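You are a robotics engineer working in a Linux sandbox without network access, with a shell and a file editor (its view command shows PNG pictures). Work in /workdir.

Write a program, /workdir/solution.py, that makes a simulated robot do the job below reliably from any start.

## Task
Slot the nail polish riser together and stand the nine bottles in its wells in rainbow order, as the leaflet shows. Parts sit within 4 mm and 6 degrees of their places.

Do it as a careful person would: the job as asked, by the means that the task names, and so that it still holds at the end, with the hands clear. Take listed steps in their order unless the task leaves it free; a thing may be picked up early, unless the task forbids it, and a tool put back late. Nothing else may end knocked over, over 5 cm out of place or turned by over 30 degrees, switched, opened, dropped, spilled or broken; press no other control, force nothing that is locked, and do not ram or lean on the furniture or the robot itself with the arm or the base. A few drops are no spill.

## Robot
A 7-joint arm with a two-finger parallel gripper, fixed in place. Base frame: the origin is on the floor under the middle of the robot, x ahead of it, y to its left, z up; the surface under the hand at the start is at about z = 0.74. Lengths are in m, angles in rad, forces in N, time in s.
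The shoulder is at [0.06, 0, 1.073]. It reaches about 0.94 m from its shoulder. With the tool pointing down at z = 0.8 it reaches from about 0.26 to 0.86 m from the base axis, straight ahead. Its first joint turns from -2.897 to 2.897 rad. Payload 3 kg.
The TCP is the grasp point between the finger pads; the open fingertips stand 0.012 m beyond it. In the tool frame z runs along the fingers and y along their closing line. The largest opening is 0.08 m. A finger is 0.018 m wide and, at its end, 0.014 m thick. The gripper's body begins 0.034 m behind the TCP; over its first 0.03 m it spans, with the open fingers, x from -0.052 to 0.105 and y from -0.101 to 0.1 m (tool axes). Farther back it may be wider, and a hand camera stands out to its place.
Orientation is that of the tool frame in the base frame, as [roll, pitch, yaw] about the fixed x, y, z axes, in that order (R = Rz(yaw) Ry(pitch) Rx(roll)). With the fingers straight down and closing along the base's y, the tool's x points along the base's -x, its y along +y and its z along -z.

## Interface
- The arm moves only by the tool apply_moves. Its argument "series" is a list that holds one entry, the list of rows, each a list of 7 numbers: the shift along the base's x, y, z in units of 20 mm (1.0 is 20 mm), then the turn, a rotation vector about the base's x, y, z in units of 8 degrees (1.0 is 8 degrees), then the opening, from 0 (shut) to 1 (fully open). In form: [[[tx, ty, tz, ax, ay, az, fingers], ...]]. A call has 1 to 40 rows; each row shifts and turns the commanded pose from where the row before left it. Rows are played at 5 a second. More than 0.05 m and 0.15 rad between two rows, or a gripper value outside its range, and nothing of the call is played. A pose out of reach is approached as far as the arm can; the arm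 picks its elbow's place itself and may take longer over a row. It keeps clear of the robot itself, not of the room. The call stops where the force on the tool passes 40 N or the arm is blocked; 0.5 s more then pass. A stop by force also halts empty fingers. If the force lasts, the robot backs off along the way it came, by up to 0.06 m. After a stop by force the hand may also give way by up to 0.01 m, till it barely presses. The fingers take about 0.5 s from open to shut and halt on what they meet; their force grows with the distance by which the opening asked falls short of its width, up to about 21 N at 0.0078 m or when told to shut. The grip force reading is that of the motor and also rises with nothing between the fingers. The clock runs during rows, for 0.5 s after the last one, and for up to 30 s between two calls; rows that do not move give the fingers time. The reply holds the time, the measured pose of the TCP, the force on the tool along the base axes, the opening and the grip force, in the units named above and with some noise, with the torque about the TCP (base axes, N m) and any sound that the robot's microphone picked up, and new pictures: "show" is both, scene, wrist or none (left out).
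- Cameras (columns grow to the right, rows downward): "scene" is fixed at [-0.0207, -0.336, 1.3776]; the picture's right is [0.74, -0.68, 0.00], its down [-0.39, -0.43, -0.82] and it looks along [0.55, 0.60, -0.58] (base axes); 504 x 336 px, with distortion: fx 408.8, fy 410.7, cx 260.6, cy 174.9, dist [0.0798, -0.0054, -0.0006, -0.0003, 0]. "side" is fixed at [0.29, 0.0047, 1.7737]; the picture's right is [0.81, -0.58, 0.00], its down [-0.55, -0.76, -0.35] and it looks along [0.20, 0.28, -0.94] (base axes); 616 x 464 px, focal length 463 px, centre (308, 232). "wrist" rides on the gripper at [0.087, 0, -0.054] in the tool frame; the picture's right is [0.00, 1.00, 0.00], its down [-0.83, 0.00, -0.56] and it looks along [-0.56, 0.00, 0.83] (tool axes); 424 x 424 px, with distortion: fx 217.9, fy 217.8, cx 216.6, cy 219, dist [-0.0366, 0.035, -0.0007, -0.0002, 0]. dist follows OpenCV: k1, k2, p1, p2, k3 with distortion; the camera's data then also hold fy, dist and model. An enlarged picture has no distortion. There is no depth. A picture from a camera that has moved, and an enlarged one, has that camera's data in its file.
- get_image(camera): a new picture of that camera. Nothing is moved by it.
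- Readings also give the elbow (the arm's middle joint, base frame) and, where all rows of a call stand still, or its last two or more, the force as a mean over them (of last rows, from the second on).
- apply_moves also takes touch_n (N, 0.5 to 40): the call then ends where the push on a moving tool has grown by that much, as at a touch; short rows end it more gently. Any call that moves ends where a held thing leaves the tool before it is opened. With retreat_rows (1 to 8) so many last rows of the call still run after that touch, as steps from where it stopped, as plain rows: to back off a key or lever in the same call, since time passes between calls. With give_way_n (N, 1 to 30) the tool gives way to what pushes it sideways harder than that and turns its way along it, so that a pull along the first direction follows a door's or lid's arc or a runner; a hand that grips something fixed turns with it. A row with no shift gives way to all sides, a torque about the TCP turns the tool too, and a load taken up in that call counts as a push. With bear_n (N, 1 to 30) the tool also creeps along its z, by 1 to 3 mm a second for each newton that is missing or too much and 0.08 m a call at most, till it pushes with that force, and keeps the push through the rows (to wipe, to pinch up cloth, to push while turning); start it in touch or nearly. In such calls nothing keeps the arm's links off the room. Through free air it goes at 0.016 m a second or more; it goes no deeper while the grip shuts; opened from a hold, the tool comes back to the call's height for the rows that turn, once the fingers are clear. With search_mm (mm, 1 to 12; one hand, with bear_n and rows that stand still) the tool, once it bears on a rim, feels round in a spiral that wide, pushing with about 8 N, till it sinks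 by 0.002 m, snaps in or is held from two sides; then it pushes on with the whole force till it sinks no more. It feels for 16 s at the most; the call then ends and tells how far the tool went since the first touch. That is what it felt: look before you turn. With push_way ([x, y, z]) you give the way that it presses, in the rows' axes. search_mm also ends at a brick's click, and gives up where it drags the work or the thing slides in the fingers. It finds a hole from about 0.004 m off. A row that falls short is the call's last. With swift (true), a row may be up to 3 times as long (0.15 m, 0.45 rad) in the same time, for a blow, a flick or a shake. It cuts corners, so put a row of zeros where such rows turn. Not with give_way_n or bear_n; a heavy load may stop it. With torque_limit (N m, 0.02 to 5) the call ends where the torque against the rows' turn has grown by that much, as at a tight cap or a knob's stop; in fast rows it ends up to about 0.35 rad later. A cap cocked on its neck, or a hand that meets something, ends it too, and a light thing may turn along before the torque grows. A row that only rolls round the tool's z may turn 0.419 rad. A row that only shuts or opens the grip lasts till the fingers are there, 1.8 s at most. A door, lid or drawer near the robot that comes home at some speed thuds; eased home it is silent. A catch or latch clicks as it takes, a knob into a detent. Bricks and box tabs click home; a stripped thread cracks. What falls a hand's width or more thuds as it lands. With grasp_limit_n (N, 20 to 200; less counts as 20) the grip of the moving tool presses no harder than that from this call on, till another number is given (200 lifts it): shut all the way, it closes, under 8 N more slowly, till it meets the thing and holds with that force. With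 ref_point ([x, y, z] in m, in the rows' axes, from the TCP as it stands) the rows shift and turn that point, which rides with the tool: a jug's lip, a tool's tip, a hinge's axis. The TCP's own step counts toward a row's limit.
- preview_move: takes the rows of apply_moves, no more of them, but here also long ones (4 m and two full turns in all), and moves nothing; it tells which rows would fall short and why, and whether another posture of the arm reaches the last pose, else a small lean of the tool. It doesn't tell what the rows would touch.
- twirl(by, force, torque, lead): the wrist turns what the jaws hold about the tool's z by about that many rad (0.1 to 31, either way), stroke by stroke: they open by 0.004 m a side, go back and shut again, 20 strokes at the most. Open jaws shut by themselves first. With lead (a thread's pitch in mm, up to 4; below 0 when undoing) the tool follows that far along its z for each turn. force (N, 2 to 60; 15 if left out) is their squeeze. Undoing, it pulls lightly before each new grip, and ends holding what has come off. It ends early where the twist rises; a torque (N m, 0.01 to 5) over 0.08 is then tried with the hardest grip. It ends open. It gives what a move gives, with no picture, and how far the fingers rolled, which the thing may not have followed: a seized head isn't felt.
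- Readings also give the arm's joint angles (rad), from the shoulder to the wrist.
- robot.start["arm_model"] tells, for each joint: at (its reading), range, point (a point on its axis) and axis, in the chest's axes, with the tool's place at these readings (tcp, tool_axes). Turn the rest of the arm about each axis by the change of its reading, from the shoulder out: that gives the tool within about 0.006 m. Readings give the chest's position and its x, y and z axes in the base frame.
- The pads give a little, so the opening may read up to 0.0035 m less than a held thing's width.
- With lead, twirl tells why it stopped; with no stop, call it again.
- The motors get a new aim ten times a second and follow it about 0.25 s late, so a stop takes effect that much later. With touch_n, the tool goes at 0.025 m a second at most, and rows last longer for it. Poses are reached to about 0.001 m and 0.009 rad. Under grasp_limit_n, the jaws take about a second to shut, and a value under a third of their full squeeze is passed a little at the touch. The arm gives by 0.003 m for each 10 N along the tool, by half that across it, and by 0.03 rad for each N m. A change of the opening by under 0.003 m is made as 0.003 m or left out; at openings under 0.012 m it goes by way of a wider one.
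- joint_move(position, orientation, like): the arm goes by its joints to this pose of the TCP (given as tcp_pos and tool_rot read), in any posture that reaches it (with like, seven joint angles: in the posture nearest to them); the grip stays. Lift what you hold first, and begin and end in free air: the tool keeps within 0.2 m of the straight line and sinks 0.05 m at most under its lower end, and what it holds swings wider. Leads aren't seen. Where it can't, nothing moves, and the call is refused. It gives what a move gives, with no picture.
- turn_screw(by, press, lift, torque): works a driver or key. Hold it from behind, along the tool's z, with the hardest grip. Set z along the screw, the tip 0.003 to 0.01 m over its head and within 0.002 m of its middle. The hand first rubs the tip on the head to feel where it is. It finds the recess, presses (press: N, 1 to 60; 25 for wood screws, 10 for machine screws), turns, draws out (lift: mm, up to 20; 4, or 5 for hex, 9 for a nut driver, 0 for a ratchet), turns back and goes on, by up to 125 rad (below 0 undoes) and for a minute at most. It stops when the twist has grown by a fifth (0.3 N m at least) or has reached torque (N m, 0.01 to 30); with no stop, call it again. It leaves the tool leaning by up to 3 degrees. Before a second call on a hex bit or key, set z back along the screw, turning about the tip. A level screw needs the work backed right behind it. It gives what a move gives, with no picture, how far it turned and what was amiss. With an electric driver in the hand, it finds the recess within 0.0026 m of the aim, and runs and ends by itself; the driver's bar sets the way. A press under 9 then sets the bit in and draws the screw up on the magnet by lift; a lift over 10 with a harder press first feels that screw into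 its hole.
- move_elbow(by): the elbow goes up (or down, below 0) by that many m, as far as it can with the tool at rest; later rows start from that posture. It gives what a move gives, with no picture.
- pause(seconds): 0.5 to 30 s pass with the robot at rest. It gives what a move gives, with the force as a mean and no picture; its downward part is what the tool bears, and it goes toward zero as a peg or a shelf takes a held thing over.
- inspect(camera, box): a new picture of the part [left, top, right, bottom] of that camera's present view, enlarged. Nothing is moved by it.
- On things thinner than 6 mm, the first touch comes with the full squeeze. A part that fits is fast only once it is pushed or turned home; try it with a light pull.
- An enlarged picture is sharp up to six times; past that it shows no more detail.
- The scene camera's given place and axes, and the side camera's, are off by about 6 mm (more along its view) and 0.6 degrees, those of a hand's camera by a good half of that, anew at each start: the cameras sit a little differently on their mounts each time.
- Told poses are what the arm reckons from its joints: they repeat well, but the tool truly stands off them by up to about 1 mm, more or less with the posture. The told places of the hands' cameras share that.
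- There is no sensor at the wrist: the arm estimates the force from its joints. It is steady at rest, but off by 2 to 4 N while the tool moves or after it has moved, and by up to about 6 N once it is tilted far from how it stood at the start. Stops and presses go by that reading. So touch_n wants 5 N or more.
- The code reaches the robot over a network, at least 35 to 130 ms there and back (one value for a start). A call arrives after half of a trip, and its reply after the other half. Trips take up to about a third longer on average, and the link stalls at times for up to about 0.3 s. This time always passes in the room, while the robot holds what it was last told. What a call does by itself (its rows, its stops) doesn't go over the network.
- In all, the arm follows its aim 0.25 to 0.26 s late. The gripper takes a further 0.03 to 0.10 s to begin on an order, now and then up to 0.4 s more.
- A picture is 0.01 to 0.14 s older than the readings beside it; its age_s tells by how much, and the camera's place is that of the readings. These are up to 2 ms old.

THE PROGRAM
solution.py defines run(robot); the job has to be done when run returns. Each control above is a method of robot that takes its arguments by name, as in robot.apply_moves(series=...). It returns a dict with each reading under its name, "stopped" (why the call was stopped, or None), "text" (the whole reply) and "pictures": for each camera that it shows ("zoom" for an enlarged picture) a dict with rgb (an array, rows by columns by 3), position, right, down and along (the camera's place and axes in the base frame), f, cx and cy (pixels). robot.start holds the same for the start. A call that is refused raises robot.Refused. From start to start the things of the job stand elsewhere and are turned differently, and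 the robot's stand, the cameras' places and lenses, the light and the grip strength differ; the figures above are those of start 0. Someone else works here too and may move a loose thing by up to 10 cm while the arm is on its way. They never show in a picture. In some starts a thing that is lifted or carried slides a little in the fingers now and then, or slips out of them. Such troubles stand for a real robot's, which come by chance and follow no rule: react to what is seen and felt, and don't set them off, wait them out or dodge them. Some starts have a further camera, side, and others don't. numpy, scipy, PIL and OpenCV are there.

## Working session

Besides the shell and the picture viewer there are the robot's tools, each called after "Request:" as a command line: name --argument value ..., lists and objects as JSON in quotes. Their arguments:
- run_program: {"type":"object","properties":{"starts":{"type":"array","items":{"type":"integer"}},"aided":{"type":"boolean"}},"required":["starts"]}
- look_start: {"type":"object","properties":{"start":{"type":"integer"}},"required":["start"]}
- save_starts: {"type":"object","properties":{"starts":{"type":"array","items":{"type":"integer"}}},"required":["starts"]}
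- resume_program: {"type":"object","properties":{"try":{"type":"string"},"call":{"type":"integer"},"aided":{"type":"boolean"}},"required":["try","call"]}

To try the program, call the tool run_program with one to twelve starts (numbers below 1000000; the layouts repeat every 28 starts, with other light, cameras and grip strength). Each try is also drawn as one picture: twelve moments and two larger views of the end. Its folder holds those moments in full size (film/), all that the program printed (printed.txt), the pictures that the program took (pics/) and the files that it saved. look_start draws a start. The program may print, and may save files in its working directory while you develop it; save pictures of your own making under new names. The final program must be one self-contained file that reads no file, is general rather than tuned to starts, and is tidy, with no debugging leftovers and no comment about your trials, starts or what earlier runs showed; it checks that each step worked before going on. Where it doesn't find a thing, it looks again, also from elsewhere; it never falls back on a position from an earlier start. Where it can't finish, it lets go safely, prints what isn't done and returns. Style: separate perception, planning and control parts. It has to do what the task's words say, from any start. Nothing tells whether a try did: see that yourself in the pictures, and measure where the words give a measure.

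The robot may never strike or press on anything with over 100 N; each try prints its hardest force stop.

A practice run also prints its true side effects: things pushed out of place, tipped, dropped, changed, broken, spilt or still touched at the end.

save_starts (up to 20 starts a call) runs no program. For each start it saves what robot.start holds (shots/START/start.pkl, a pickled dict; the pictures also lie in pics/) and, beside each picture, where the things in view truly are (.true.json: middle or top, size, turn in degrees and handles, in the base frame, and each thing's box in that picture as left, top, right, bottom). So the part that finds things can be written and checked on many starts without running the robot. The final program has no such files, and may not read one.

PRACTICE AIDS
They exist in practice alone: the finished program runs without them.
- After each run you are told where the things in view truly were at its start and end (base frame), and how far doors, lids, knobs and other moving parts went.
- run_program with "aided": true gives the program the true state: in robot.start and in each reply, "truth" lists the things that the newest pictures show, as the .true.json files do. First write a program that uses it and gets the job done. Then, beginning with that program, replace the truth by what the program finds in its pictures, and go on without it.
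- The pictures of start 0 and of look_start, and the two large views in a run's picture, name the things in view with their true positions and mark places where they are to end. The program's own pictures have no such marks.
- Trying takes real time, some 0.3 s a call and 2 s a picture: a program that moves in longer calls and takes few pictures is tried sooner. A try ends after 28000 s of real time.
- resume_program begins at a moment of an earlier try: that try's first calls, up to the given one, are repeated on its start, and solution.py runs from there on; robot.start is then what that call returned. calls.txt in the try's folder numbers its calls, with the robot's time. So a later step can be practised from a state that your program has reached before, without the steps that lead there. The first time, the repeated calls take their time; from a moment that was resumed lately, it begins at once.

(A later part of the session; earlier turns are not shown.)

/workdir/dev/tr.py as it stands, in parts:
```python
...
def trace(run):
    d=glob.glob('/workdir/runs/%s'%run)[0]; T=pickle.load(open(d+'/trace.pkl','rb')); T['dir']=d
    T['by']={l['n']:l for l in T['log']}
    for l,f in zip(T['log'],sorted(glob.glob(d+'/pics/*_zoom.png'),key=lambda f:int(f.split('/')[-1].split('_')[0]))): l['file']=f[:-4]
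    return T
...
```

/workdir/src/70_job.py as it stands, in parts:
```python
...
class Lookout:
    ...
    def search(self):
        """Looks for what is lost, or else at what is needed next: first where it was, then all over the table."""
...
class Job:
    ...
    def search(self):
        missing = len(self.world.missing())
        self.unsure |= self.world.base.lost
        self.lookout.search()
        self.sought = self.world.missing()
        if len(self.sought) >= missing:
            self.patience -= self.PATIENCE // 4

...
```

```bash
cd /workdir; cat dev/trace.py | sed -n 25,92p; timeout 560 python dev/replay.py 031_start170 170 48 2>&1 | tail -8; cat runs/031_start170/trace.txt | tail -70
```

```text
                if k == 'inspect': state['truth'] = r.get('truth'); state['pic'] = state['n']
                if r.get('stopped') and (kw.get('touch_n') not in (6, 7, 14) or r.get('width') < 0.002): note('   stop:', r['stopped'], 'w', r.get('width'), 'F', r.get('wrist_force'))
                if 'sound' in r.get('text', '').lower() or 'heard' in r.get('text', '').lower(): note('   text:', [l for l in r['text'].split('\n') if 'sound' in l.lower() or 'heard' in l.lower()])
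                return r
            return g
    SH = {'riser base': BASE, 'stepped side panel': PANEL, 'riser shelf': SHELF, 'polish bottle': BOTTLE}
    def err(th):
        tr = [t for t in (state['truth'] or []) if SH.get(t['name']) is th.shape]
        if not tr: return ''
        t = min(tr, key=lambda t: np.linalg.norm(th.middle - t['centre']))
        return 'err %s tilt %.1f/%s' % (((th.middle - t['centre']) / MM).round(1), tilt_of(th.pose) / DEG, t.get('tilt'))
    def rel(a, b):
        d = inverse(a) @ b; return np.r_[d[:3, 3] / MM, turn_of(d) / DEG].round(1)
    np.set_printoptions(suppress=True, linewidth=200)
    def wrap(cls, name, before=None, after=None):
        f = getattr(cls, name)
        def g(self, *a, **k):
            c = before(self, *a, **k) if before else None
            r = f(self, *a, **k)
            if after: after(self, r, c, *a, **k)
            return r
        setattr(cls, name, g)
    def snap():
        w = state['job'].world
        return dict(felt=w.felt, things=[(t.name, t.pose.copy(), t.lost) for t in [w.base] + w.parts], seated={p.name: t.name for p, t in w.seated.items()}, held=w.held and w.held.name, hold=w.hold,
                    clutter={k: (t.pose, t.shape.corners.min(0), t.shape.corners.max(0)) for k, t in w.clutter.items()})
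    def looked(self, v, c, *a, **k):
        v.n = state['pic']
        who = [f.name for f in _tb.extract_stack() if f.name not in ('g', 'looked', 'look', 'close_look')][-1]
        LOG.append(dict(n=v.n, who=who, tool=v.tool, width=self.width, truth=state['truth'], world=snap(), mount=self.camera.mount, grey=self.camera.grey))
    wrap(Job, '__init__', before=lambda s, r: state.update(job=s))
    wrap(Arm, 'look', after=looked)
    G = globals(); plain_fit = G['fit']
    def fit2(*a, **k):
        state['fit'] = r = plain_fit(*a, **k); return r
    G['fit'] = fit2
    def fs(): return 'm %.2f n %d' % (state['fit'].match, state['fit'].count)
    wrap(World, 'measure', before=lambda s, p, *a, **k: p.pose, after=lambda s, r, c, p, v, sp, doubt=1, by_colour=True: note('  measure', p.name, r, fs(), rel(c, p.pose), err(p)) if (r is False and doubt) or (len(v) == 1 and r and 'review' not in [f.name for f in _tb.extract_stack()]) else None)
    wrap(World, 'measure_riser', before=lambda s, *a, **k: s.base.pose, after=lambda s, r, c, v, sp: note('  riser', r, fs(), rel(c, s.base.pose), err(s.base)))
    wrap(World, 'measure_hold', before=lambda s, v: s.hold, after=lambda s, r, c, v: note('  hold', r, fs(), rel(np.eye(4), s.hold @ inverse(c)), err(s.held)))
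    wrap(World, 'find', after=lambda s, r, c, *a, **k: note('find -> missing', [t.name for t in s.missing()]))
    wrap(Lookout, 'survey', after=lambda s, r, c: note('surveyed; mount', rel(np.eye(4), s.arm.camera.mount), 'real %.0fs' % (_time.time() - T0)))
    wrap(Handler, 'pick', before=lambda s, m: note('PICK', m.part.name, '->', m.place and m.place.name, 'cost %.1f' % m.cost, 'at', m.part.middle.round(3), 'tilt %.0f' % (tilt_of(m.part.pose) / DEG), 'pick', (tool_angles(m.pick.tool) / DEG).round(), 'put', (tool_angles(m.put.tool) / DEG).round(), 'open %.0f' % (m.pick.opening / MM), 'real %.0fs' % (_time.time() - T0)))
    wrap(World, 'inspect', after=lambda s, r, c, v: note('INSPECTED', len(v), 'views; base tilt %.1f' % (tilt_of(s.base.pose) / DEG), err(s.base), *['| %s %s' % (p.name, rel(s.base.pose @ p.pose, aligned(t.shape, t.pose, s.base.pose @ p.pose))) for p, t in s.seated.items() if t.shape is not BOTTLE], len(s.seated)))
    wrap(Handler, 'carry', before=lambda s, m: note('PUT', m.part.name, '->', m.place and m.place.name))
    wrap(Handler, 'press', after=lambda s, r, c, seat, off, f: note('  PRESS', f, 'height %.1f' % (r / MM), rel(seat, aligned(s.world.held.shape, s.world.held.pose, seat))))
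    faults = list(_FAULTS.get(tuple(np.round(robot.start['pictures']['scene']['position'], 4)), [])); counts = {}
    def inject(s, m):
        kind = 'bottle' if m.part.shape is BOTTLE else m.part.name[:5]
        counts[kind] = counts.get(kind, 0) + 1
        for ft in faults:
            if ft[1:3] == (kind, counts[kind]):
                if ft[0] == 'drop': state['drop'] = ft[3]
                if ft[0] == 'shift':
                    w = s.world; note('INJECT shift', ft[3]); w.carry_along(w.riser(), shifted(w.base.pose, (*ft[3], 0)))
    wrap(Handler, 'pick', after=lambda s, r, c, m: inject(s, m))
    def capped(s):
        if any(ft[0] == 'end' and len(s.world.seated) >= ft[1] and not s.world.missing() for ft in faults): raise Stuck('dev end')
        if state['clock'] > _CAP: raise Stuck('dev cap')
    wrap(Job, 'step', before=capped)
    wrap(Job, 'recover', before=lambda s: note('SETBACK', _sys.exc_info()[1]))
    try:
        _plain_run(Proxy())
    except Exception:
        note(_tb.format_exc()); print(_tb.format_exc()[-1500:])
    import resource; note('END real %.0fs cpu %.0fs mem %d' % (_time.time() - T0, _time.process_time(), resource.getrusage(0).ru_maxrss / 1024))
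    _pickle.dump(dict(log=LOG, Q=state.get('Q'), end=snap(), start={k: v for k, v in robot.start.items() if k != 'pictures'}), open('trace.pkl', 'wb'))
  File "sol", line 2145, in g
  File "/workdir/dev/replay.py", line 26, in apply_moves
    t=s.check('apply_moves'); J=s.job(); A=J.arm
  File "/workdir/dev/replay.py", line 23, in check
    if s.k>=min(limit,len(pics)) or calls[s.n][3]!=name: raise RuntimeError('replay ends at call %d picture %d'%(s.n+1,s.k))
                                                         ^^^^^^^^^^^^^^^^^^^^^^^^^^^^^^^^^^^^^^^^^^^^^^^^^^^^^^^^^^^^^^^^^^^
RuntimeError: replay ends at call 90 picture 37

  24    85   measure panel 1 True m 0.81 n 150 [ 0.5 -0.1  0.6 -0.1 -0.2 -0.2] 
  26    87 PUT panel 1 -> left panel
  28    92   hold True m 0.83 n 120 [-0.  -0.3  0.1  0.  -0.2 -0. ] 
  28    92   riser True m 0.98 n 96 [ 0.3  0.  -0.1 -0.   0.   0. ] 
  30    96   hold True m 0.82 n 120 [-0.  -0.1  0.   0.   0.1  0.1] 
  30    96   riser True m 0.93 n 48 [-0.  -0.3 -0.1 -0.  -0.  -0. ] 
  33    99   hold True m 0.80 n 120 [-0. -0.  0. -0. -0.  0.] 
  33    99   PRESS 7 height 0.7 [-0.1  0.3  0.7  0.   0.  -0.1]
  36   102   riser True m 0.97 n 98 [-0.2  0.1  0.  -0.   0.   0.1] 
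  36   102   measure panel 1 True m 0.79 n 184 [-0.4  0.2  0.1  0.1  0.  -0.1] 
  40   109   riser True m 0.85 n 719 [-0.  0. -0. -0. -0. -0.] 
  40   109 INSPECTED 2 views; base tilt 0.2  | left panel [-0.4  0.4 -1.3 -0.6 -0.4 -0.1] 1
  40   109 PICK panel 2 -> right panel cost 0.1 at [ 0.567 -0.119  0.802] tilt 1 pick [-0. -0. -1.] put [103.  -0.   0.] open 24 real 40s
  42   118   measure panel 2 True m 0.82 n 184 [ 0.7 -0.6  0.4 -0.3  0.6  0.2] 
  44   122   measure panel 2 True m 0.81 n 147 [0.1 0.3 0.1 0.2 0.1 0.1] 
  46   125 PUT panel 2 -> right panel
  48   130   hold True m 0.87 n 120 [ 0.7 -0.2 -0.4  0.   0.1 -0. ] 
  48   130   riser True m 0.96 n 76 [ 0.1 -0.3 -1.  -0.2 -0.   0.1] 
  50   134   hold True m 0.89 n 115 [ 0.2 -0.  -0.1 -0.  -0.4 -0. ] 
  50   134   riser True m 0.99 n 47 [-0.   0.8  0.2  0.1 -0.   0. ] 
  53   137   hold True m 0.90 n 115 [-0.  -0.  -0.1 -0.  -0.   0. ] 
  53   137   PRESS 7 height 1.4 [-0.1 -0.2  1.4 -0.   0.1  0.2]
  56   140   riser True m 0.97 n 82 [-0.1 -0.4  0.4  0.  -0.  -0. ] 
  56   140   measure panel 2 True m 0.82 n 184 [-0.  -0.1  0.5 -0.1 -0.2  0.2] 
  60   146   riser True m 0.77 n 978 [-0. -0.  0. -0.  0.  0.] 
  60   146 INSPECTED 2 views; base tilt 0.3  | left panel [-0.4  0.6 -0.6 -0.4 -0.  -0. ] | right panel [-0.   0.5  0.  -0.4  0.1  0.1] 2
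  60   146 PICK shelf 1 -> bottom shelf cost 0.1 at [0.588 0.571 0.754] tilt 0 pick [90. -0. -0.] put [13. -0.  0.] open 58 real 46s
  62   155   measure shelf 1 True m 0.98 n 201 [ 1.   0.6  1.6 -0.  -0.1  0. ] 
  64   160   measure shelf 1 True m 0.72 n 144 [-1.  -3.7 -0.4 -0.1 -0.1  0.3] 
  67   163 PUT shelf 1 -> bottom shelf
  69   168   hold True m 0.67 n 134 [ 0.4 -0.5  0.3  0.1  0.1  0. ] 
  69   168   riser True m 0.87 n 76 [-0.1  0.2  0.2 -0.2 -0.4 -0.2] 
  69   168   measure panel 1 True m 0.72 n 27 [ 0.  0. -0.  0. -0. -0.] 
  71   172   hold True m 0.17 n 166 [ 0.4  0.1 -0.3 -0.   0.2  0.1] 
  71   172   riser True m 0.90 n 26 [-0.2  0.2 -0.1  0.   0.  -0.1] 
  74   176   hold True m 0.53 n 120 [ 0.5 -0.1  0.1  0.  -9.  -0.1] 
  74   176   PRESS 7 height 18.2 [ 2.4  0.  -2.4  0.1 -9.8  0.1]
  76   178   hold True m 0.65 n 119 [-0.2 -0.   0.2  0.  -0.5 -0. ] 
  76   178 SETBACK shelf 1 has swung in the fingers
  81   190   riser True m 0.77 n 219 [ 0.  -0.  -0.1 -0.  -0.  -0. ] 
  81   190 INSPECTED 2 views; base tilt 2.2  | left panel [ 1.   0.6  4.1  1.4  1.  -0.2] | right panel [1.  0.6 0.4 1.7 1.3 0.2] 2
  81   190 PUT shelf 1 -> bottom shelf
  83   197   hold True m 0.39 n 137 [ 0.2 -0.  -0.   0.1 -0.1  0. ] 
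  83   197   riser True m 0.94 n 33 [-0.9  3.6 -1.4  2.8  0.  -0.7] 
  83   197   measure panel 1 True m 0.75 n 56 [ 0. -0. -0.  0. -0.  0.] 
  85   202   hold True m 0.65 n 119 [ 0.6  0.1 -0.2  0.   0.   0.2] 
  85   202   riser True m 0.84 n 25 [-0.   0.1  0.2  0.1 -0.   0.1] 
  88   206   hold False m 0.62 n 98 [ 0.  0.  0.  0.  0. -0.] 
  88   206 SETBACK shelf 1 isn't seen in the hand
  89   208 Traceback (most recent call last):
  File "sol", line 2210, in run
  File "sol", line 2118, in run
  File "sol", line 2092, in work
  File "sol", line 2166, in g
  File "sol", line 2056, in step
  File "sol", line 1848, in inspect_riser
  File "sol", line 1780, in views_of
  File "sol", line 1769, in travel
  File "sol", line 1758, in cross
  File "sol", line 1702, in follow
  File "sol", line 1687, in play
  File "sol", line 2145, in g
  File "/workdir/dev/replay.py", line 26, in apply_moves
    t=s.check('apply_moves'); J=s.job(); A=J.arm
  File "/workdir/dev/replay.py", line 23, in check
    if s.k>=min(limit,len(pics)) or calls[s.n][3]!=name: raise RuntimeError('replay ends at call %d picture %d'%(s.n+1,s.k))
                                                         ^^^^^^^^^^^^^^^^^^^^^^^^^^^^^^^^^^^^^^^^^^^^^^^^^^^^^^^^^^^^^^^^^^^
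RuntimeError: replay ends at call 90 picture 37

  89   208 END real 54s cpu 55s mem 242
```

```bash
cd /workdir; python - <<'E'
import cv2,glob,numpy as np
fs=sorted(glob.glob('runs/031_start170/pics/*_zoom.png'))
fs=[f for f in fs if 92<=int(f.split('/')[-1][:3])<=124]
ims=[]
for f in fs:
    im=cv2.resize(cv2.imread(f),(380,380)); cv2.putText(im,f.split('/')[-1][:3],(5,20),0,0.7,(0,255,255),2); ims.append(im)
while len(ims)%4: ims.append(ims[0]*0)
cv2.imwrite('/tmp/m170.png',np.vstack([np.hstack(ims[i:i+4]) for i in range(0,len(ims),4)]))
E
```

```text
(no output)
```

View /tmp/m170.png

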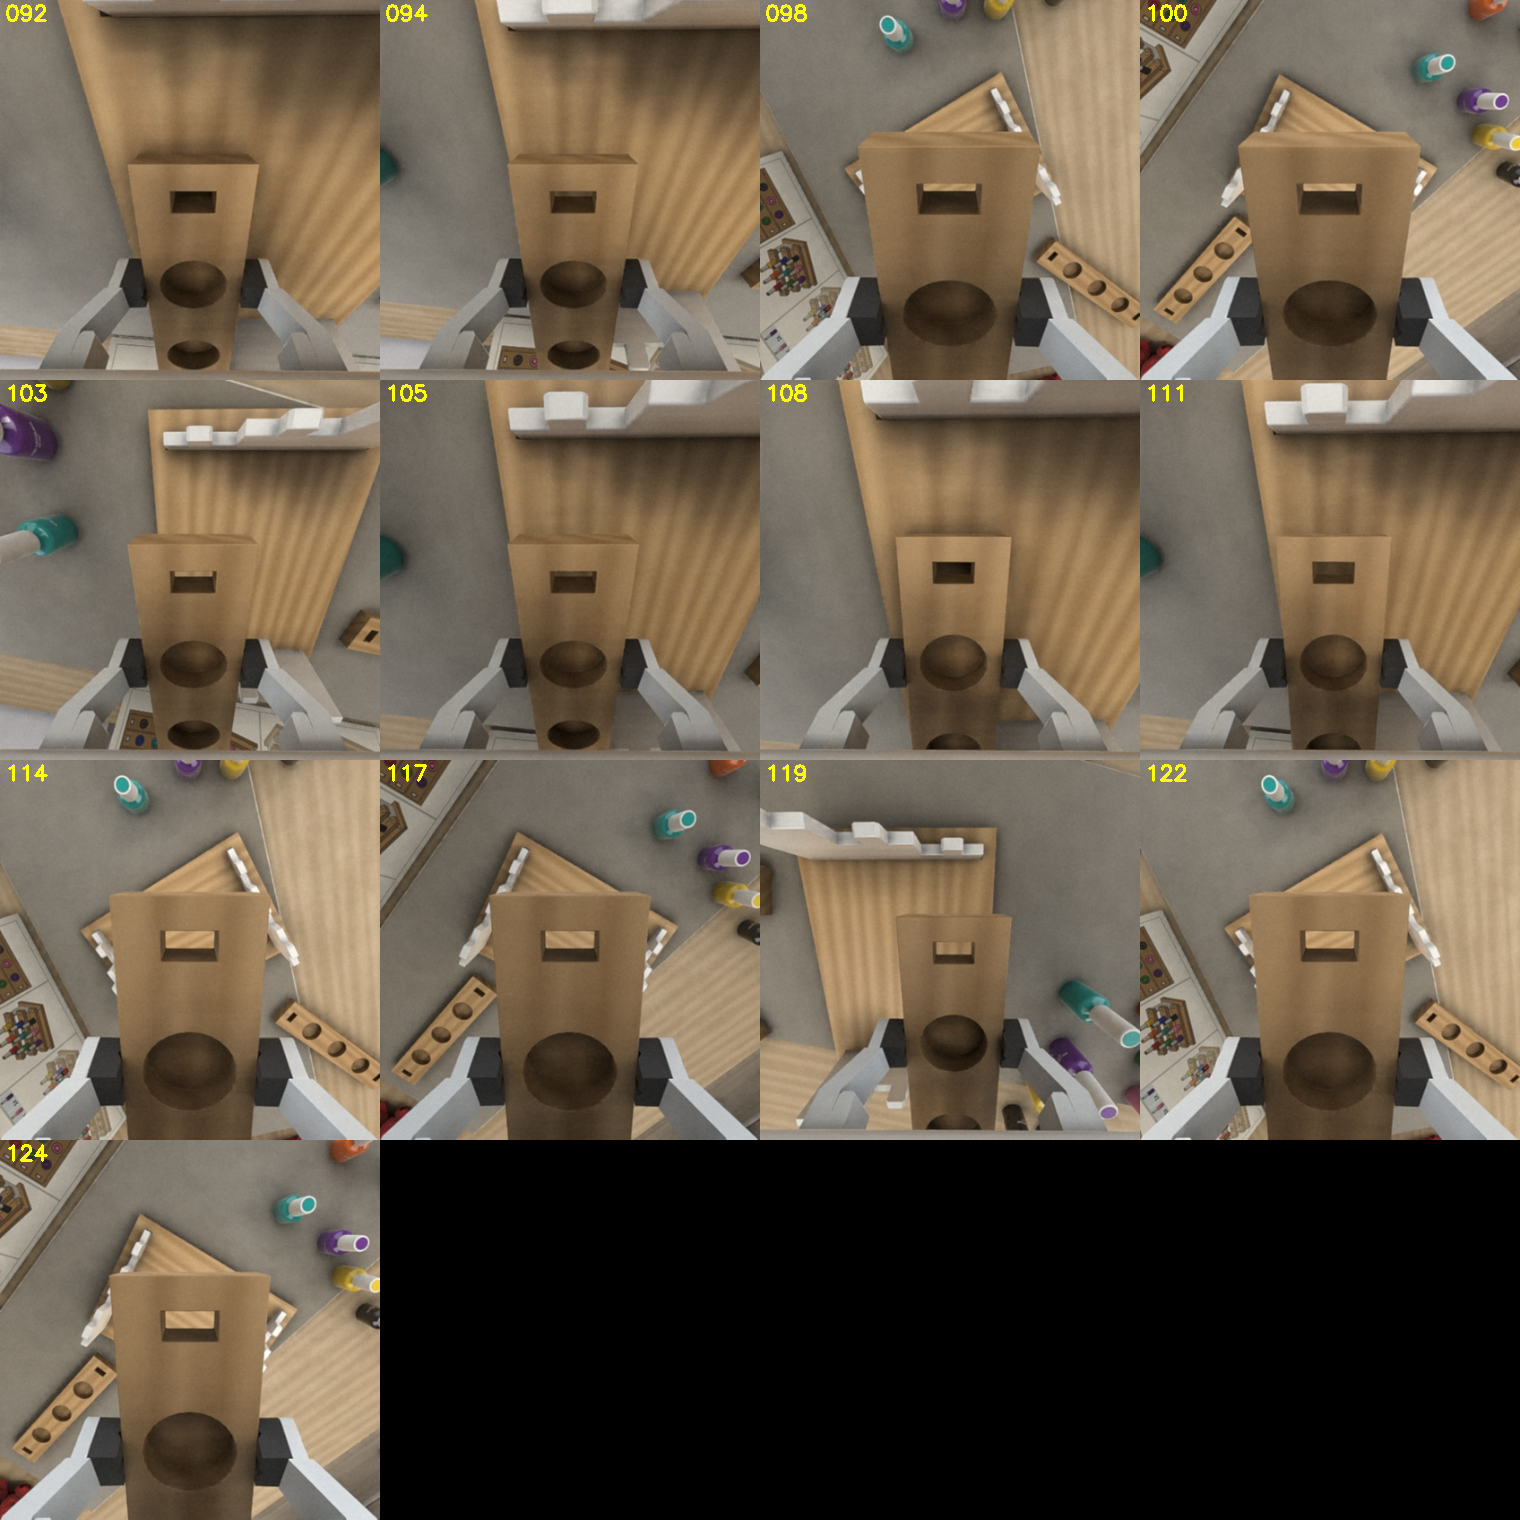

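```bash
cd /workdir; python - <<'E'
import cv2,glob,numpy as np
fs=sorted(glob.glob('runs/031_start170/pics/*_zoom.png'))
fs=[f for f in fs if 73<=int(f.split('/')[-1][:3])<=92]
ims=[]
for f in fs:
    im=cv2.resize(cv2.imread(f),(400,400)); cv2.putText(im,f.split('/')[-1][:3],(5,20),0,0.7,(0,255,255),2); ims.append(im)
while len(ims)%4: ims.append(ims[0]*0)
cv2.imwrite('/tmp/m170.png',np.vstack([np.hstack(ims[i:i+4]) for i in range(0,len(ims),4)]))
E
grep -h "measure shelf" runs/030_start*/trace.txt runs/02[6-9]*/trace.txt | awk '{print $6,$8}' | sort | uniq -c | awk '{printf "%s:%s:%s  ",$2,$3,$1}'; echo; grep -h "hold" runs/030_start*/trace.txt | awk '{print $4,$6}' | sort | uniq -c | awk '{printf "%s:%s:%s  ",$2,$3,$1}'
```

```text
False:0.05:1  False:0.71:1  True:0.72:1  True:0.74:1  True:0.77:1  True:0.78:1  True:0.79:1  True:0.80:2  True:0.81:2  True:0.82:8  True:0.83:5  True:0.84:5  True:0.85:5  True:0.86:14  True:0.87:8  True:0.88:11  True:0.89:10  True:0.90:6  True:0.91:19  True:0.92:24  True:0.93:18  True:0.94:26  True:0.95:23  True:0.96:38  True:0.97:40  True:0.98:35  True:0.99:33  
True:0.43:1  True:0.45:1  True:0.46:1  True:0.52:1  True:0.53:2  True:0.57:2  True:0.59:1  True:0.62:1  True:0.63:1  True:0.64:2  True:0.66:1  True:0.69:3  True:0.71:1  True:0.74:1  True:0.75:1  True:0.76:1  True:0.77:1  True:0.79:3  True:0.80:5  True:0.81:13  True:0.82:23  True:0.83:22  True:0.84:24  True:0.85:29  True:0.86:26  True:0.87:46  True:0.88:37  True:0.89:41  True:0.90:49  True:0.91:42  True:0.92:52  True:0.93:33  True:0.94:28  True:0.95:22  True:0.96:22  True:0.97:10  True:0.98:8  True:0.99:3  grep: runs/02[6-9]*/trace.txt: No such file or directory
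```

View /tmp/m170.png

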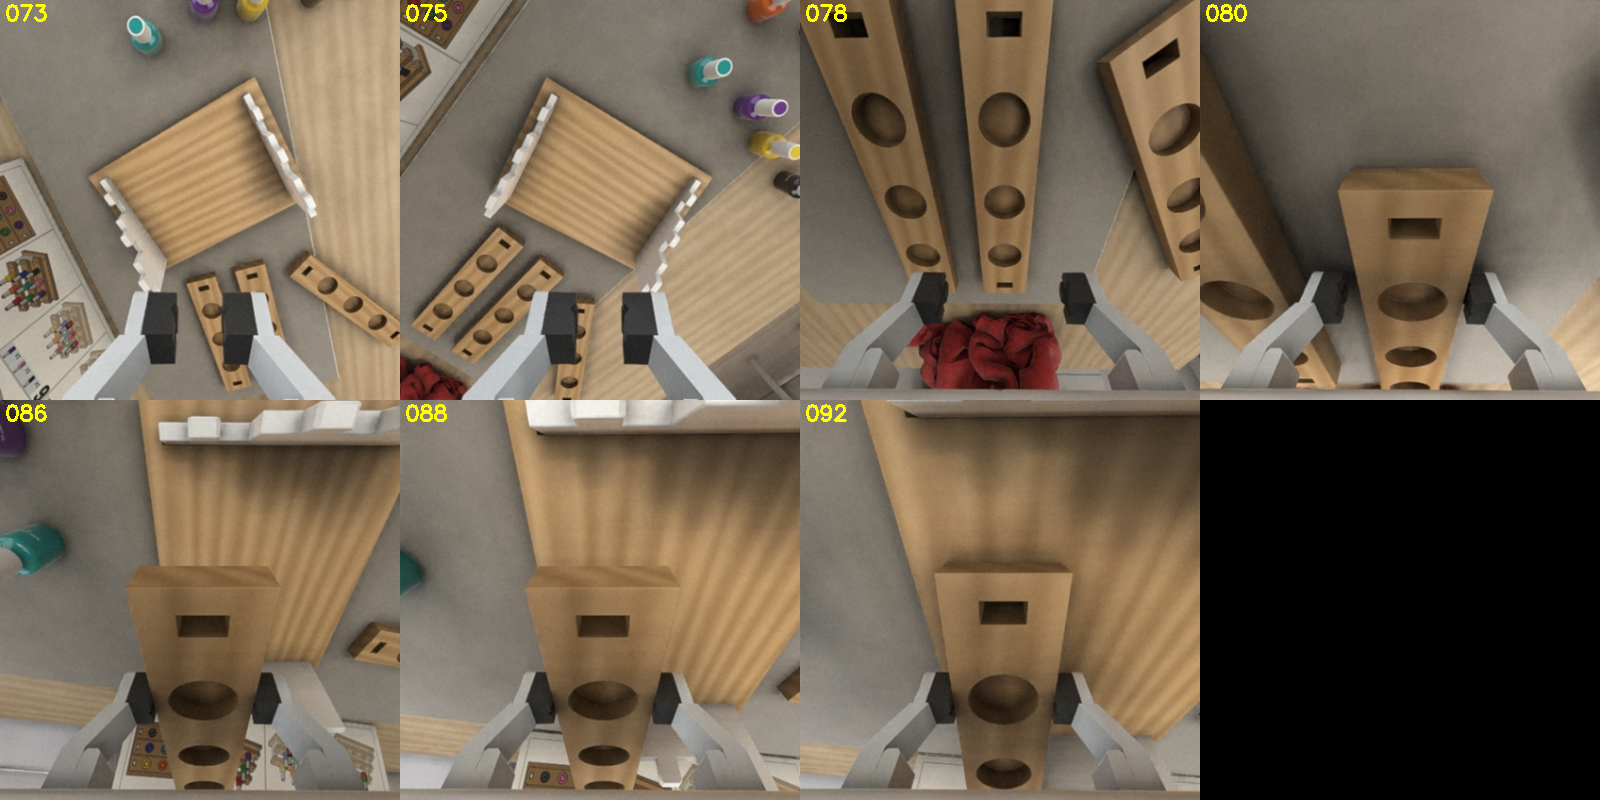

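```bash
cd /workdir; cp runs/031_start170/trace.pkl /tmp/trace170.pkl; timeout 560 python dev/replay.py 031_start179 179 60 2>&1 | tail -1; cat runs/031_start179/trace.txt | head -130
```

```text
   2     6 JOINT MOVE [0. 0. 0. 0. 0. 0. 0.] -> [0 0 0 0 0 0 0] None [0. 0. 0.] held None
  18    37   riser True m 0.94 n 1150 [-6.9 -1.9  6.3 -0.4  0.3 -0.1] 
  18    37 find -> missing []
  22    56   riser True m 0.93 n 854 [-0.1 -0.2  0.3  0.1  0.  -0. ] 
  22    56 find -> missing []
  22    56 surveyed; mount [ 2.7  0.6 -8.2  0.5  0.1  0.1] real 27s
  22    56 PICK panel 2 -> left panel cost 0.4 at [0.556 0.316 0.803] tilt 0 pick [45. -0.  0.] put [132.  -0.   0.] open 16 real 40s
  24    85   measure panel 2 True m 0.81 n 187 [ 0.2  0.1 -0.6 -0.2  0.  -0. ] 
  26    90   measure panel 2 True m 0.83 n 153 [-0.2 -0.2  0.4  0.3 -0.1 -0. ] 
  28    92 PUT panel 2 -> left panel
  30    97   hold True m 0.83 n 153 [-1.6  0.2 25.3 -0.1  0.1  0.2] 
  30    97   riser True m 0.97 n 97 [ 0.   0.3 -0.5 -0.2  0.1 -0. ] 
  30    97 PUT panel 2 -> left panel
  32    99   hold True m 0.85 n 152 [-0.3  0.1  0.3  0.   0.3 -0. ] 
  32    99   riser True m 0.96 n 117 [ 0.  -0.2  0.1 -0.1  0.1  0. ] 
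  34   102   hold True m 0.85 n 152 [ 0.2  0.  -0.2  0.1 -0.3 -0. ] 
  34   102   riser True m 0.95 n 80 [-0.1  0.4 -0.2 -0.  -0.   0. ] 
  37   105   hold True m 0.83 n 151 [ 0.1  0.1 -0.2 -0.2 -0.1  0. ] 
  37   105   PRESS 7 height 8.7 [ 0.6  0.1  8.7  0.   0.3 -0. ]
  39   106   hold True m 0.84 n 151 [ 0.1  0.  -0.  -0.1 -0.1 -0.1] 
  39   106   riser True m 0.99 n 73 [ 0.2 -0.1 -0.1 -0.   0.   0. ] 
  42   109   hold True m 0.85 n 152 [ 0.  -0.1 -0.  -0.   0.1 -0.1] 
  42   109   PRESS 7 height 9.3 [ 0.6  0.3  9.2 -0.1 -0.4  0. ]
  44   110   hold True m 0.87 n 152 [ 0.1 -0.  -0.  -0.1 -0.1 -0. ] 
  44   110   riser True m 0.93 n 89 [-0.2 -0.  -0.   0.  -0.  -0. ] 
  47   114   hold True m 0.83 n 159 [-0.6 -0.1 -0.4 -0.1  2.9  0. ] 
  47   114   PRESS 7 height 10.7 [ 0.7 -3.6  6.3 -3.3 -0.   0. ]
  49   115   hold True m 0.83 n 158 [ 0.1  0.  -0.  -0.1 -0.1 -0.1] 
  49   115   riser True m 0.98 n 72 [ 0.2 -0.7  0.2  0.   0.1  0.3] 
  52   118   hold True m 0.80 n 158 [ 0.   0.   0.1 -0.1  0.  -0.1] 
  52   118   PRESS 7 height 9.4 [ 0.8  0.5  9.3 -0.  -0.2  0. ]
  54   119   hold True m 0.87 n 199 [-0.   0.  -0.1 -0.1  0.  -0.2] 
  54   119   riser True m 0.98 n 54 [-0.1 -0.1  0.1  0.  -0.  -0. ] 
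  57   121   hold True m 0.80 n 168 [ 0.1  0.  -0.1 -0.2 -0.1 -0.1] 
  57   121   PRESS 7 height 10.3 [ 2.4  1.2 10.2  0.1  0.1  0.3]
  59   122   hold True m 0.86 n 198 [-0.  -0.   0.2  0.   0.   0. ] 
  59   122   riser True m 0.97 n 79 [-0.4 -0.4 -0.  -0.   0.   0. ] 
  62   125   hold True m 0.81 n 168 [-0.   0.1 -0.1  0.  -0.1 -0.1] 
  62   125   PRESS 7 height 9.9 [-0.8  1.3  9.7  0.2  0.   0.4]
  64   126   hold True m 0.85 n 198 [ 0.1  0.  -0.  -0.1 -0.1 -0. ] 
  64   126   riser True m 0.98 n 53 [ 0.5  0.  -0.   0.   0.  -0.1] 
  67   129   hold True m 0.65 n 178 [-0.   0.  -0.  -0.  -0.2 -0.1] 
  67   129   PRESS 7 height 10.2 [ 1.2  2.7 10.   0.1 -0.3  0.2]
  69   131   hold True m 0.83 n 198 [ 0.  -0.  -0.   0.1 -0.   0. ] 
  69   131   riser True m 0.94 n 68 [-0.3  0.2  0.   0.  -0.  -0. ] 
  72   133   hold True m 0.61 n 179 [ 0.2  0.1 -0.   0.  -0.4 -0.2] 
  72   133   PRESS 7 height 10.3 [ 3.   0.7 10.2  0.1 -0.1 -0.1]
  74   135   hold True m 0.81 n 197 [-0.   0.  -0.1 -0.  -0.  -0. ] 
  74   135   riser True m 0.98 n 85 [ 0.3 -0.   0.  -0.  -0.  -0. ] 
  77   138   hold True m 0.82 n 167 [-0.  -0.2  0.1  0.5  0.2 -0.2] 
  77   138   PRESS 7 height 9.1 [-0.6  0.3  8.9 -0.1 -0.6  0.2]
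  79   139   hold True m 0.84 n 198 [ 0.   0.1 -0.1  0.1 -0.   0.1] 
  79   139   riser True m 0.97 n 55 [-0.3 -0.2 -0.  -0.   0.   0. ] 
  82   142   hold True m 0.67 n 158 [-0.1  0.1 -0.8 -0.2  3.5  0. ] 
  82   142   PRESS 7 height 9.7 [-0.1 -7.6  4.9 -3.6  0.3  0.1]
  83   144 SETBACK panel 2 won't go into its place
  88   154   riser True m 0.91 n 430 [-0.  0. -0.  0.  0. -0.] 
  88   154 INSPECTED 2 views; base tilt 0.2  0
  88   154 PUT panel 2 -> left panel
  90   159   hold True m 0.81 n 191 [-0.4 -0.   0.3  0.2  0.2  0. ] 
  90   159   riser True m 0.96 n 104 [-0.   0.1  0.2 -0.1  0.1 -0.1] 
  92   162   hold True m 0.82 n 191 [-0.  -0.   0.   0.   0.1  0. ] 
  92   162   riser True m 0.94 n 73 [-0.2 -0.1 -0.1 -0.   0.  -0. ] 
  95   165   hold True m 0.65 n 160 [ 0.1  0.1 -0.1 -0.6  0.   0.2] 
  95   165   PRESS 7 height 8.8 [ 0.3  0.4  8.5 -0.2  0.2  0. ]
  97   167   hold True m 0.81 n 190 [ 0.  -0.   0.   0.1  0.  -0. ] 
  97   167   riser True m 0.97 n 52 [ 0.3  0.1  0.   0.   0.  -0. ] 
 100   170   hold True m 0.65 n 153 [-0.  -0.1 -0.1 -0.1  0.  -0. ] 
 100   170   PRESS 7 height 0.7 [ 0.3  0.4  0.4 -0.2  0.2  0.1]
 103   174   riser True m 0.96 n 88 [-0.   0.1  0.  -0.   0.   0.1] 
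 103   174   measure panel 2 True m 0.79 n 208 [ 0.2  0.8 -0.2  0.3 -0.   0.2] 
 105   178 JOINT MOVE [0. 0. 0. 0. 0. 0. 0.] -> [0 0 0 0 0 0 0] None [0. 0. 0.] held None
 109   185   riser True m 0.82 n 699 [ 0. -0.  0. -0. -0. -0.] 
 109   185 INSPECTED 2 views; base tilt 0.3  | left panel [ 0.5  0.7 -0.7 -0.  -0.5 -0. ] 1
 109   185 PICK panel 1 -> right panel cost 1.1 at [0.59  0.282 0.802] tilt 0 pick [ 45. -15.  -0.] put [132. -15.   0.] open 24 real 56s
 111   194   measure panel 1 True m 0.81 n 172 [-0.1 -0.8 -0.2 -0.6  0.3  0.1] 
 113   198   measure panel 1 True m 0.78 n 139 [ 0.1  0.7 -0.2  0.6 -0.1  0.1] 
 115   201 PUT panel 1 -> right panel
 117   206   hold True m 0.48 n 132 [ 0.4  0.2 -0.6 -0.2 -0.7  0.1] 
 117   206   riser True m 0.95 n 48 [ 0.1 -0.4  0.3  0.1  0.   0. ] 
 119   210   hold True m 0.82 n 111 [ 0.   0.1 -0.2 -0.  -0.1 -0.1] 
 119   210   riser True m 0.96 n 48 [ 0.1 -0.2 -0.  -0.   0.  -0.1] 
 122   212   hold True m 0.61 n 122 [ 0.1  0.  -0.2 -0.   0.1 -0. ] 
 122   212   PRESS 7 height 10.3 [ 0.2  0.1 10.  -0.2 -0.   0.2]
 124   214   hold True m 0.64 n 122 [-0.   0.1  0.1 -0.   0.2 -0. ] 
 124   214   riser True m 0.99 n 44 [-0.2 -0.3 -0.1 -0.   0.  -0. ] 
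 127   218   hold True m 0.80 n 111 [-0.  -0.  -0.  -0.1 -0.2  0. ] 
 127   218   PRESS 7 height 0.8 [ 0.5  0.9  0.7  0.1 -0.1 -0.1]
 130   221   riser True m 0.98 n 51 [ 0.1  0.4  0.1  0.  -0.   0.1] 
 130   221   measure panel 1 True m 0.78 n 155 [ 0.2  1.   0.3  0.2 -0.2  0.1] 
 134   228   riser True m 0.72 n 941 [-0.   0.  -0.1 -0.   0.   0. ] 
 134   228 INSPECTED 2 views; base tilt 0.4  | left panel [ 0.4  0.6 -1.6 -0.5 -0.7  0. ] | right panel [ 0.1 -0.5  0.4 -0.3 -0.1 -0.2] 2
 134   228 PICK shelf 1 -> bottom shelf cost 0.3 at [0.073 0.721 0.755] tilt 0 pick [140.  -0.   0.] put [42.  0.  0.] open 58 real 66s
 136   239   measure shelf 1 True m 0.92 n 201 [ 1.   0.4  0.7  0.1 -0.1 -0.1] 
 138   243   measure shelf 1 True m 0.93 n 128 [ 0.3 -0.1  0.2 -0.   0.  -0. ] 
 140   246 PUT shelf 1 -> bottom shelf
 142   251   hold True m 0.91 n 121 [ 0.2  0.3  0.5 -0.1  0.   0.3] 
 142   251   riser True m 0.76 n 88 [ 0.  -0.2  0.1 -0.1  0.1 -0.1] 
 142   251   measure panel 2 True m 0.66 n 46 [ 0.   0.1  0.   0.  -0.  -0. ] 
 144   254   hold True m 0.93 n 121 [ 0.1  0.  -0.1 -0.   0.  -0. ] 
 144   254   riser True m 0.79 n 33 [-0.  -0.1  0.  -0.  -0.1  0. ] 
 147   258   hold True m 0.92 n 116 [-0.1 -0.   0.1  0.  -0.2 -0.1] 
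 147   258   PRESS 7 height 1.0 [ 0.8  0.   0.3  0.1 -0.3  0.2]
 150   262   riser True m 0.80 n 190 [ 0.   0.1 -0.2  0.1 -0.  -0.1] 
 150   262   measure shelf 1 True m 0.91 n 169 [ 0.8  0.5 -0.1  0.  -0.2  0.2] 
 150   262 Traceback (most recent call last):
  File "sol", line 2210, in run
  File "sol", line 2118, in run
  File "sol", line 2092, in work
  File "sol", line 2166, in g
  File "sol", line 2056, in step
  File "sol", line 1848, in inspect_riser
  File "sol", line 1780, in views_of
  File "sol", line 1769, in travel
  File "sol", line 1758, in cross
  File "sol", line 1702, in follow
  File "sol", line 1687, in play
  File "sol", line 2145, in g
  File "/workdir/dev/replay.py", line 26, in apply_moves
    t=s.check('apply_moves'); J=s.job(); A=J.arm
  File "/workdir/dev/replay.py", line 23, in check
    if s.k>=min(limit,len(pics)) or calls[s.n][3]!=name: raise RuntimeError('replay ends at call %d picture %d'%(s.n+1,s.k))
                                                         ^^^^^^^^^^^^^^^^^^^^^^^^^^^^^^^^^^^^^^^^^^^^^^^^^^^^^^^^^^^^^^^^^^^
RuntimeError: replay ends at call 151 picture 60

 150   262 END real 68s cpu 68s mem 238
```

```bash
cd /workdir; python - <<'E'
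import glob,re,collections
for kind in ('panel','shelf','other'):
    cnt=collections.Counter(); rows=[]
    for f in sorted(glob.glob('runs/0[12][0-9]_*/trace.txt')+glob.glob('runs/030*/trace.txt')):
        cur=None
        for l in open(f):
            m=re.search(r'PUT (\S+).* -> (.*)',l)
            if m or 'PICK' in l or 'END' in l:
                if cur and cur[1] and cur[0]==kind:
                    cnt[len(cur[1])]+=1
                    if len(cur[1])>1: rows.append((f.split('/')[1],cur[1]))
                cur=[m.group(1) if m.group(1) in('panel','shelf') else 'other',[]] if m else None
            m=re.search(r'PRESS (\d+) height (\S+) \[(.*)\]',l)
            if m and cur: cur[1].append((int(m.group(1)),float(m.group(2)),[float(x) for x in m.group(3).split()][:2]))
    print(kind,sorted(cnt.items()))
    if kind=='panel':
        for r in rows[-28:]: print(r)
E
```

```text
panel [(1, 110), (2, 7), (3, 7), (4, 2), (5, 2), (6, 4)]
('018_start0', [(7, 6.5, [0.2, -2.7]), (14, 4.6, [0.6, -4.0]), (7, -0.2, [0.2, 0.3])])
('018_start13', [(7, 8.8, [-0.1, 0.1]), (7, 9.3, [0.1, 0.6]), (7, 0.1, [-0.1, -0.3])])
('018_start4', [(7, 7.8, [-0.2, 0.3]), (14, 0.2, [0.2, 0.5])])
('020_start39', [(7, 8.8, [-0.4, -1.8]), (7, 9.2, [-0.4, -2.1]), (7, 9.2, [-0.6, -5.3]), (7, 8.4, [-0.5, 1.0]), (14, -0.2, [-0.5, 1.6])])
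('020_start48', [(7, 9.5, [-0.0, 0.5]), (7, 9.2, [-0.2, 0.1]), (7, 0.7, [-0.7, -0.2])])
('020_start52', [(7, 4.7, [0.7, -1.3]), (14, 4.1, [1.0, -1.7])])
('020_start52', [(7, 7.4, [1.2, -0.5]), (14, 7.4, [1.2, -0.3]), (7, -2.9, [-0.2, -1.0])])
('020_start55', [(7, 10.5, [1.5, -0.0]), (7, 0.1, [0.0, 0.6])])
('021_start1', [(7, 9.2, [-0.1, -0.5]), (7, 1.3, [-0.3, -0.2])])
('021_start12', [(7, 9.4, [0.5, 0.3]), (7, 1.3, [0.2, -0.3])])
('021_start24', [(7, 9.9, [0.4, -0.6]), (7, 9.6, [0.1, 0.2]), (7, 10.3, [0.1, -1.9]), (7, 10.2, [0.9, 1.2]), (7, 10.4, [1.7, 0.1]), (7, 0.4, [-0.3, 0.0])])
('021_start5', [(7, 12.8, [-0.2, -2.3]), (7, 2.4, [-0.1, 0.5])])
('022_start13', [(7, 9.6, [-0.3, 0.9]), (7, 8.8, [0.1, 0.2]), (7, 0.4, [0.1, -0.8])])
('022_start16', [(7, 10.5, [1.1, 0.0]), (7, 9.4, [0.2, 0.5]), (7, 10.6, [-0.0, -1.3]), (7, 10.5, [0.5, 2.5]), (7, 11.1, [2.0, 0.5]), (7, 1.2, [-0.4, 0.6])])
('022_start80', [(7, 9.4, [0.4, 0.8]), (7, 9.6, [0.4, 0.5]), (7, 0.5, [-0.1, 0.0])])
('023_start115', [(7, 9.7, [0.2, -2.0]), (7, 9.1, [0.7, -5.2]), (7, 9.1, [0.5, -6.2])])
('023_start119', [(7, 10.5, [-0.0, -2.6]), (7, 10.4, [0.3, -2.2]), (7, 10.8, [0.0, -7.7]), (7, 0.7, [-0.4, 0.4])])
('025_start132', [(7, 9.4, [-0.2, -2.0]), (7, 9.1, [0.3, -1.4]), (7, 10.2, [0.2, -7.4]), (7, 0.6, [0.1, 0.8])])
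('030_start135', [(7, 9.5, [0.6, 0.2]), (7, 10.0, [0.6, 1.1]), (7, 10.2, [0.5, -1.1]), (7, 10.6, [1.1, 1.8]), (7, 10.9, [1.7, 0.7]), (7, 0.6, [-0.3, 0.6])])
('030_start136', [(7, 9.3, [0.3, 0.0]), (7, 11.0, [1.8, 0.2]), (7, 10.6, [1.1, -0.8]), (7, 10.3, [0.8, 2.1]), (7, 11.1, [2.8, 0.2]), (7, 0.8, [-0.6, -0.4])])
('030_start139', [(7, 3.5, [-0.3, 0.4]), (14, -4.8, [-0.7, 0.4])])
('030_start143', [(7, 11.5, [0.6, -1.9]), (7, 10.2, [0.8, -0.9]), (7, 9.7, [0.3, 0.5]), (7, 11.7, [2.5, 0.4]), (7, 2.2, [0.1, -0.2])])
shelf [(1, 148), (2, 13), (4, 1), (6, 2), (9, 1)]
other [(1, 352), (2, 10), (3, 3), (4, 1), (6, 1), (7, 1), (9, 2), (10, 5), (11, 1), (17, 2)]
```

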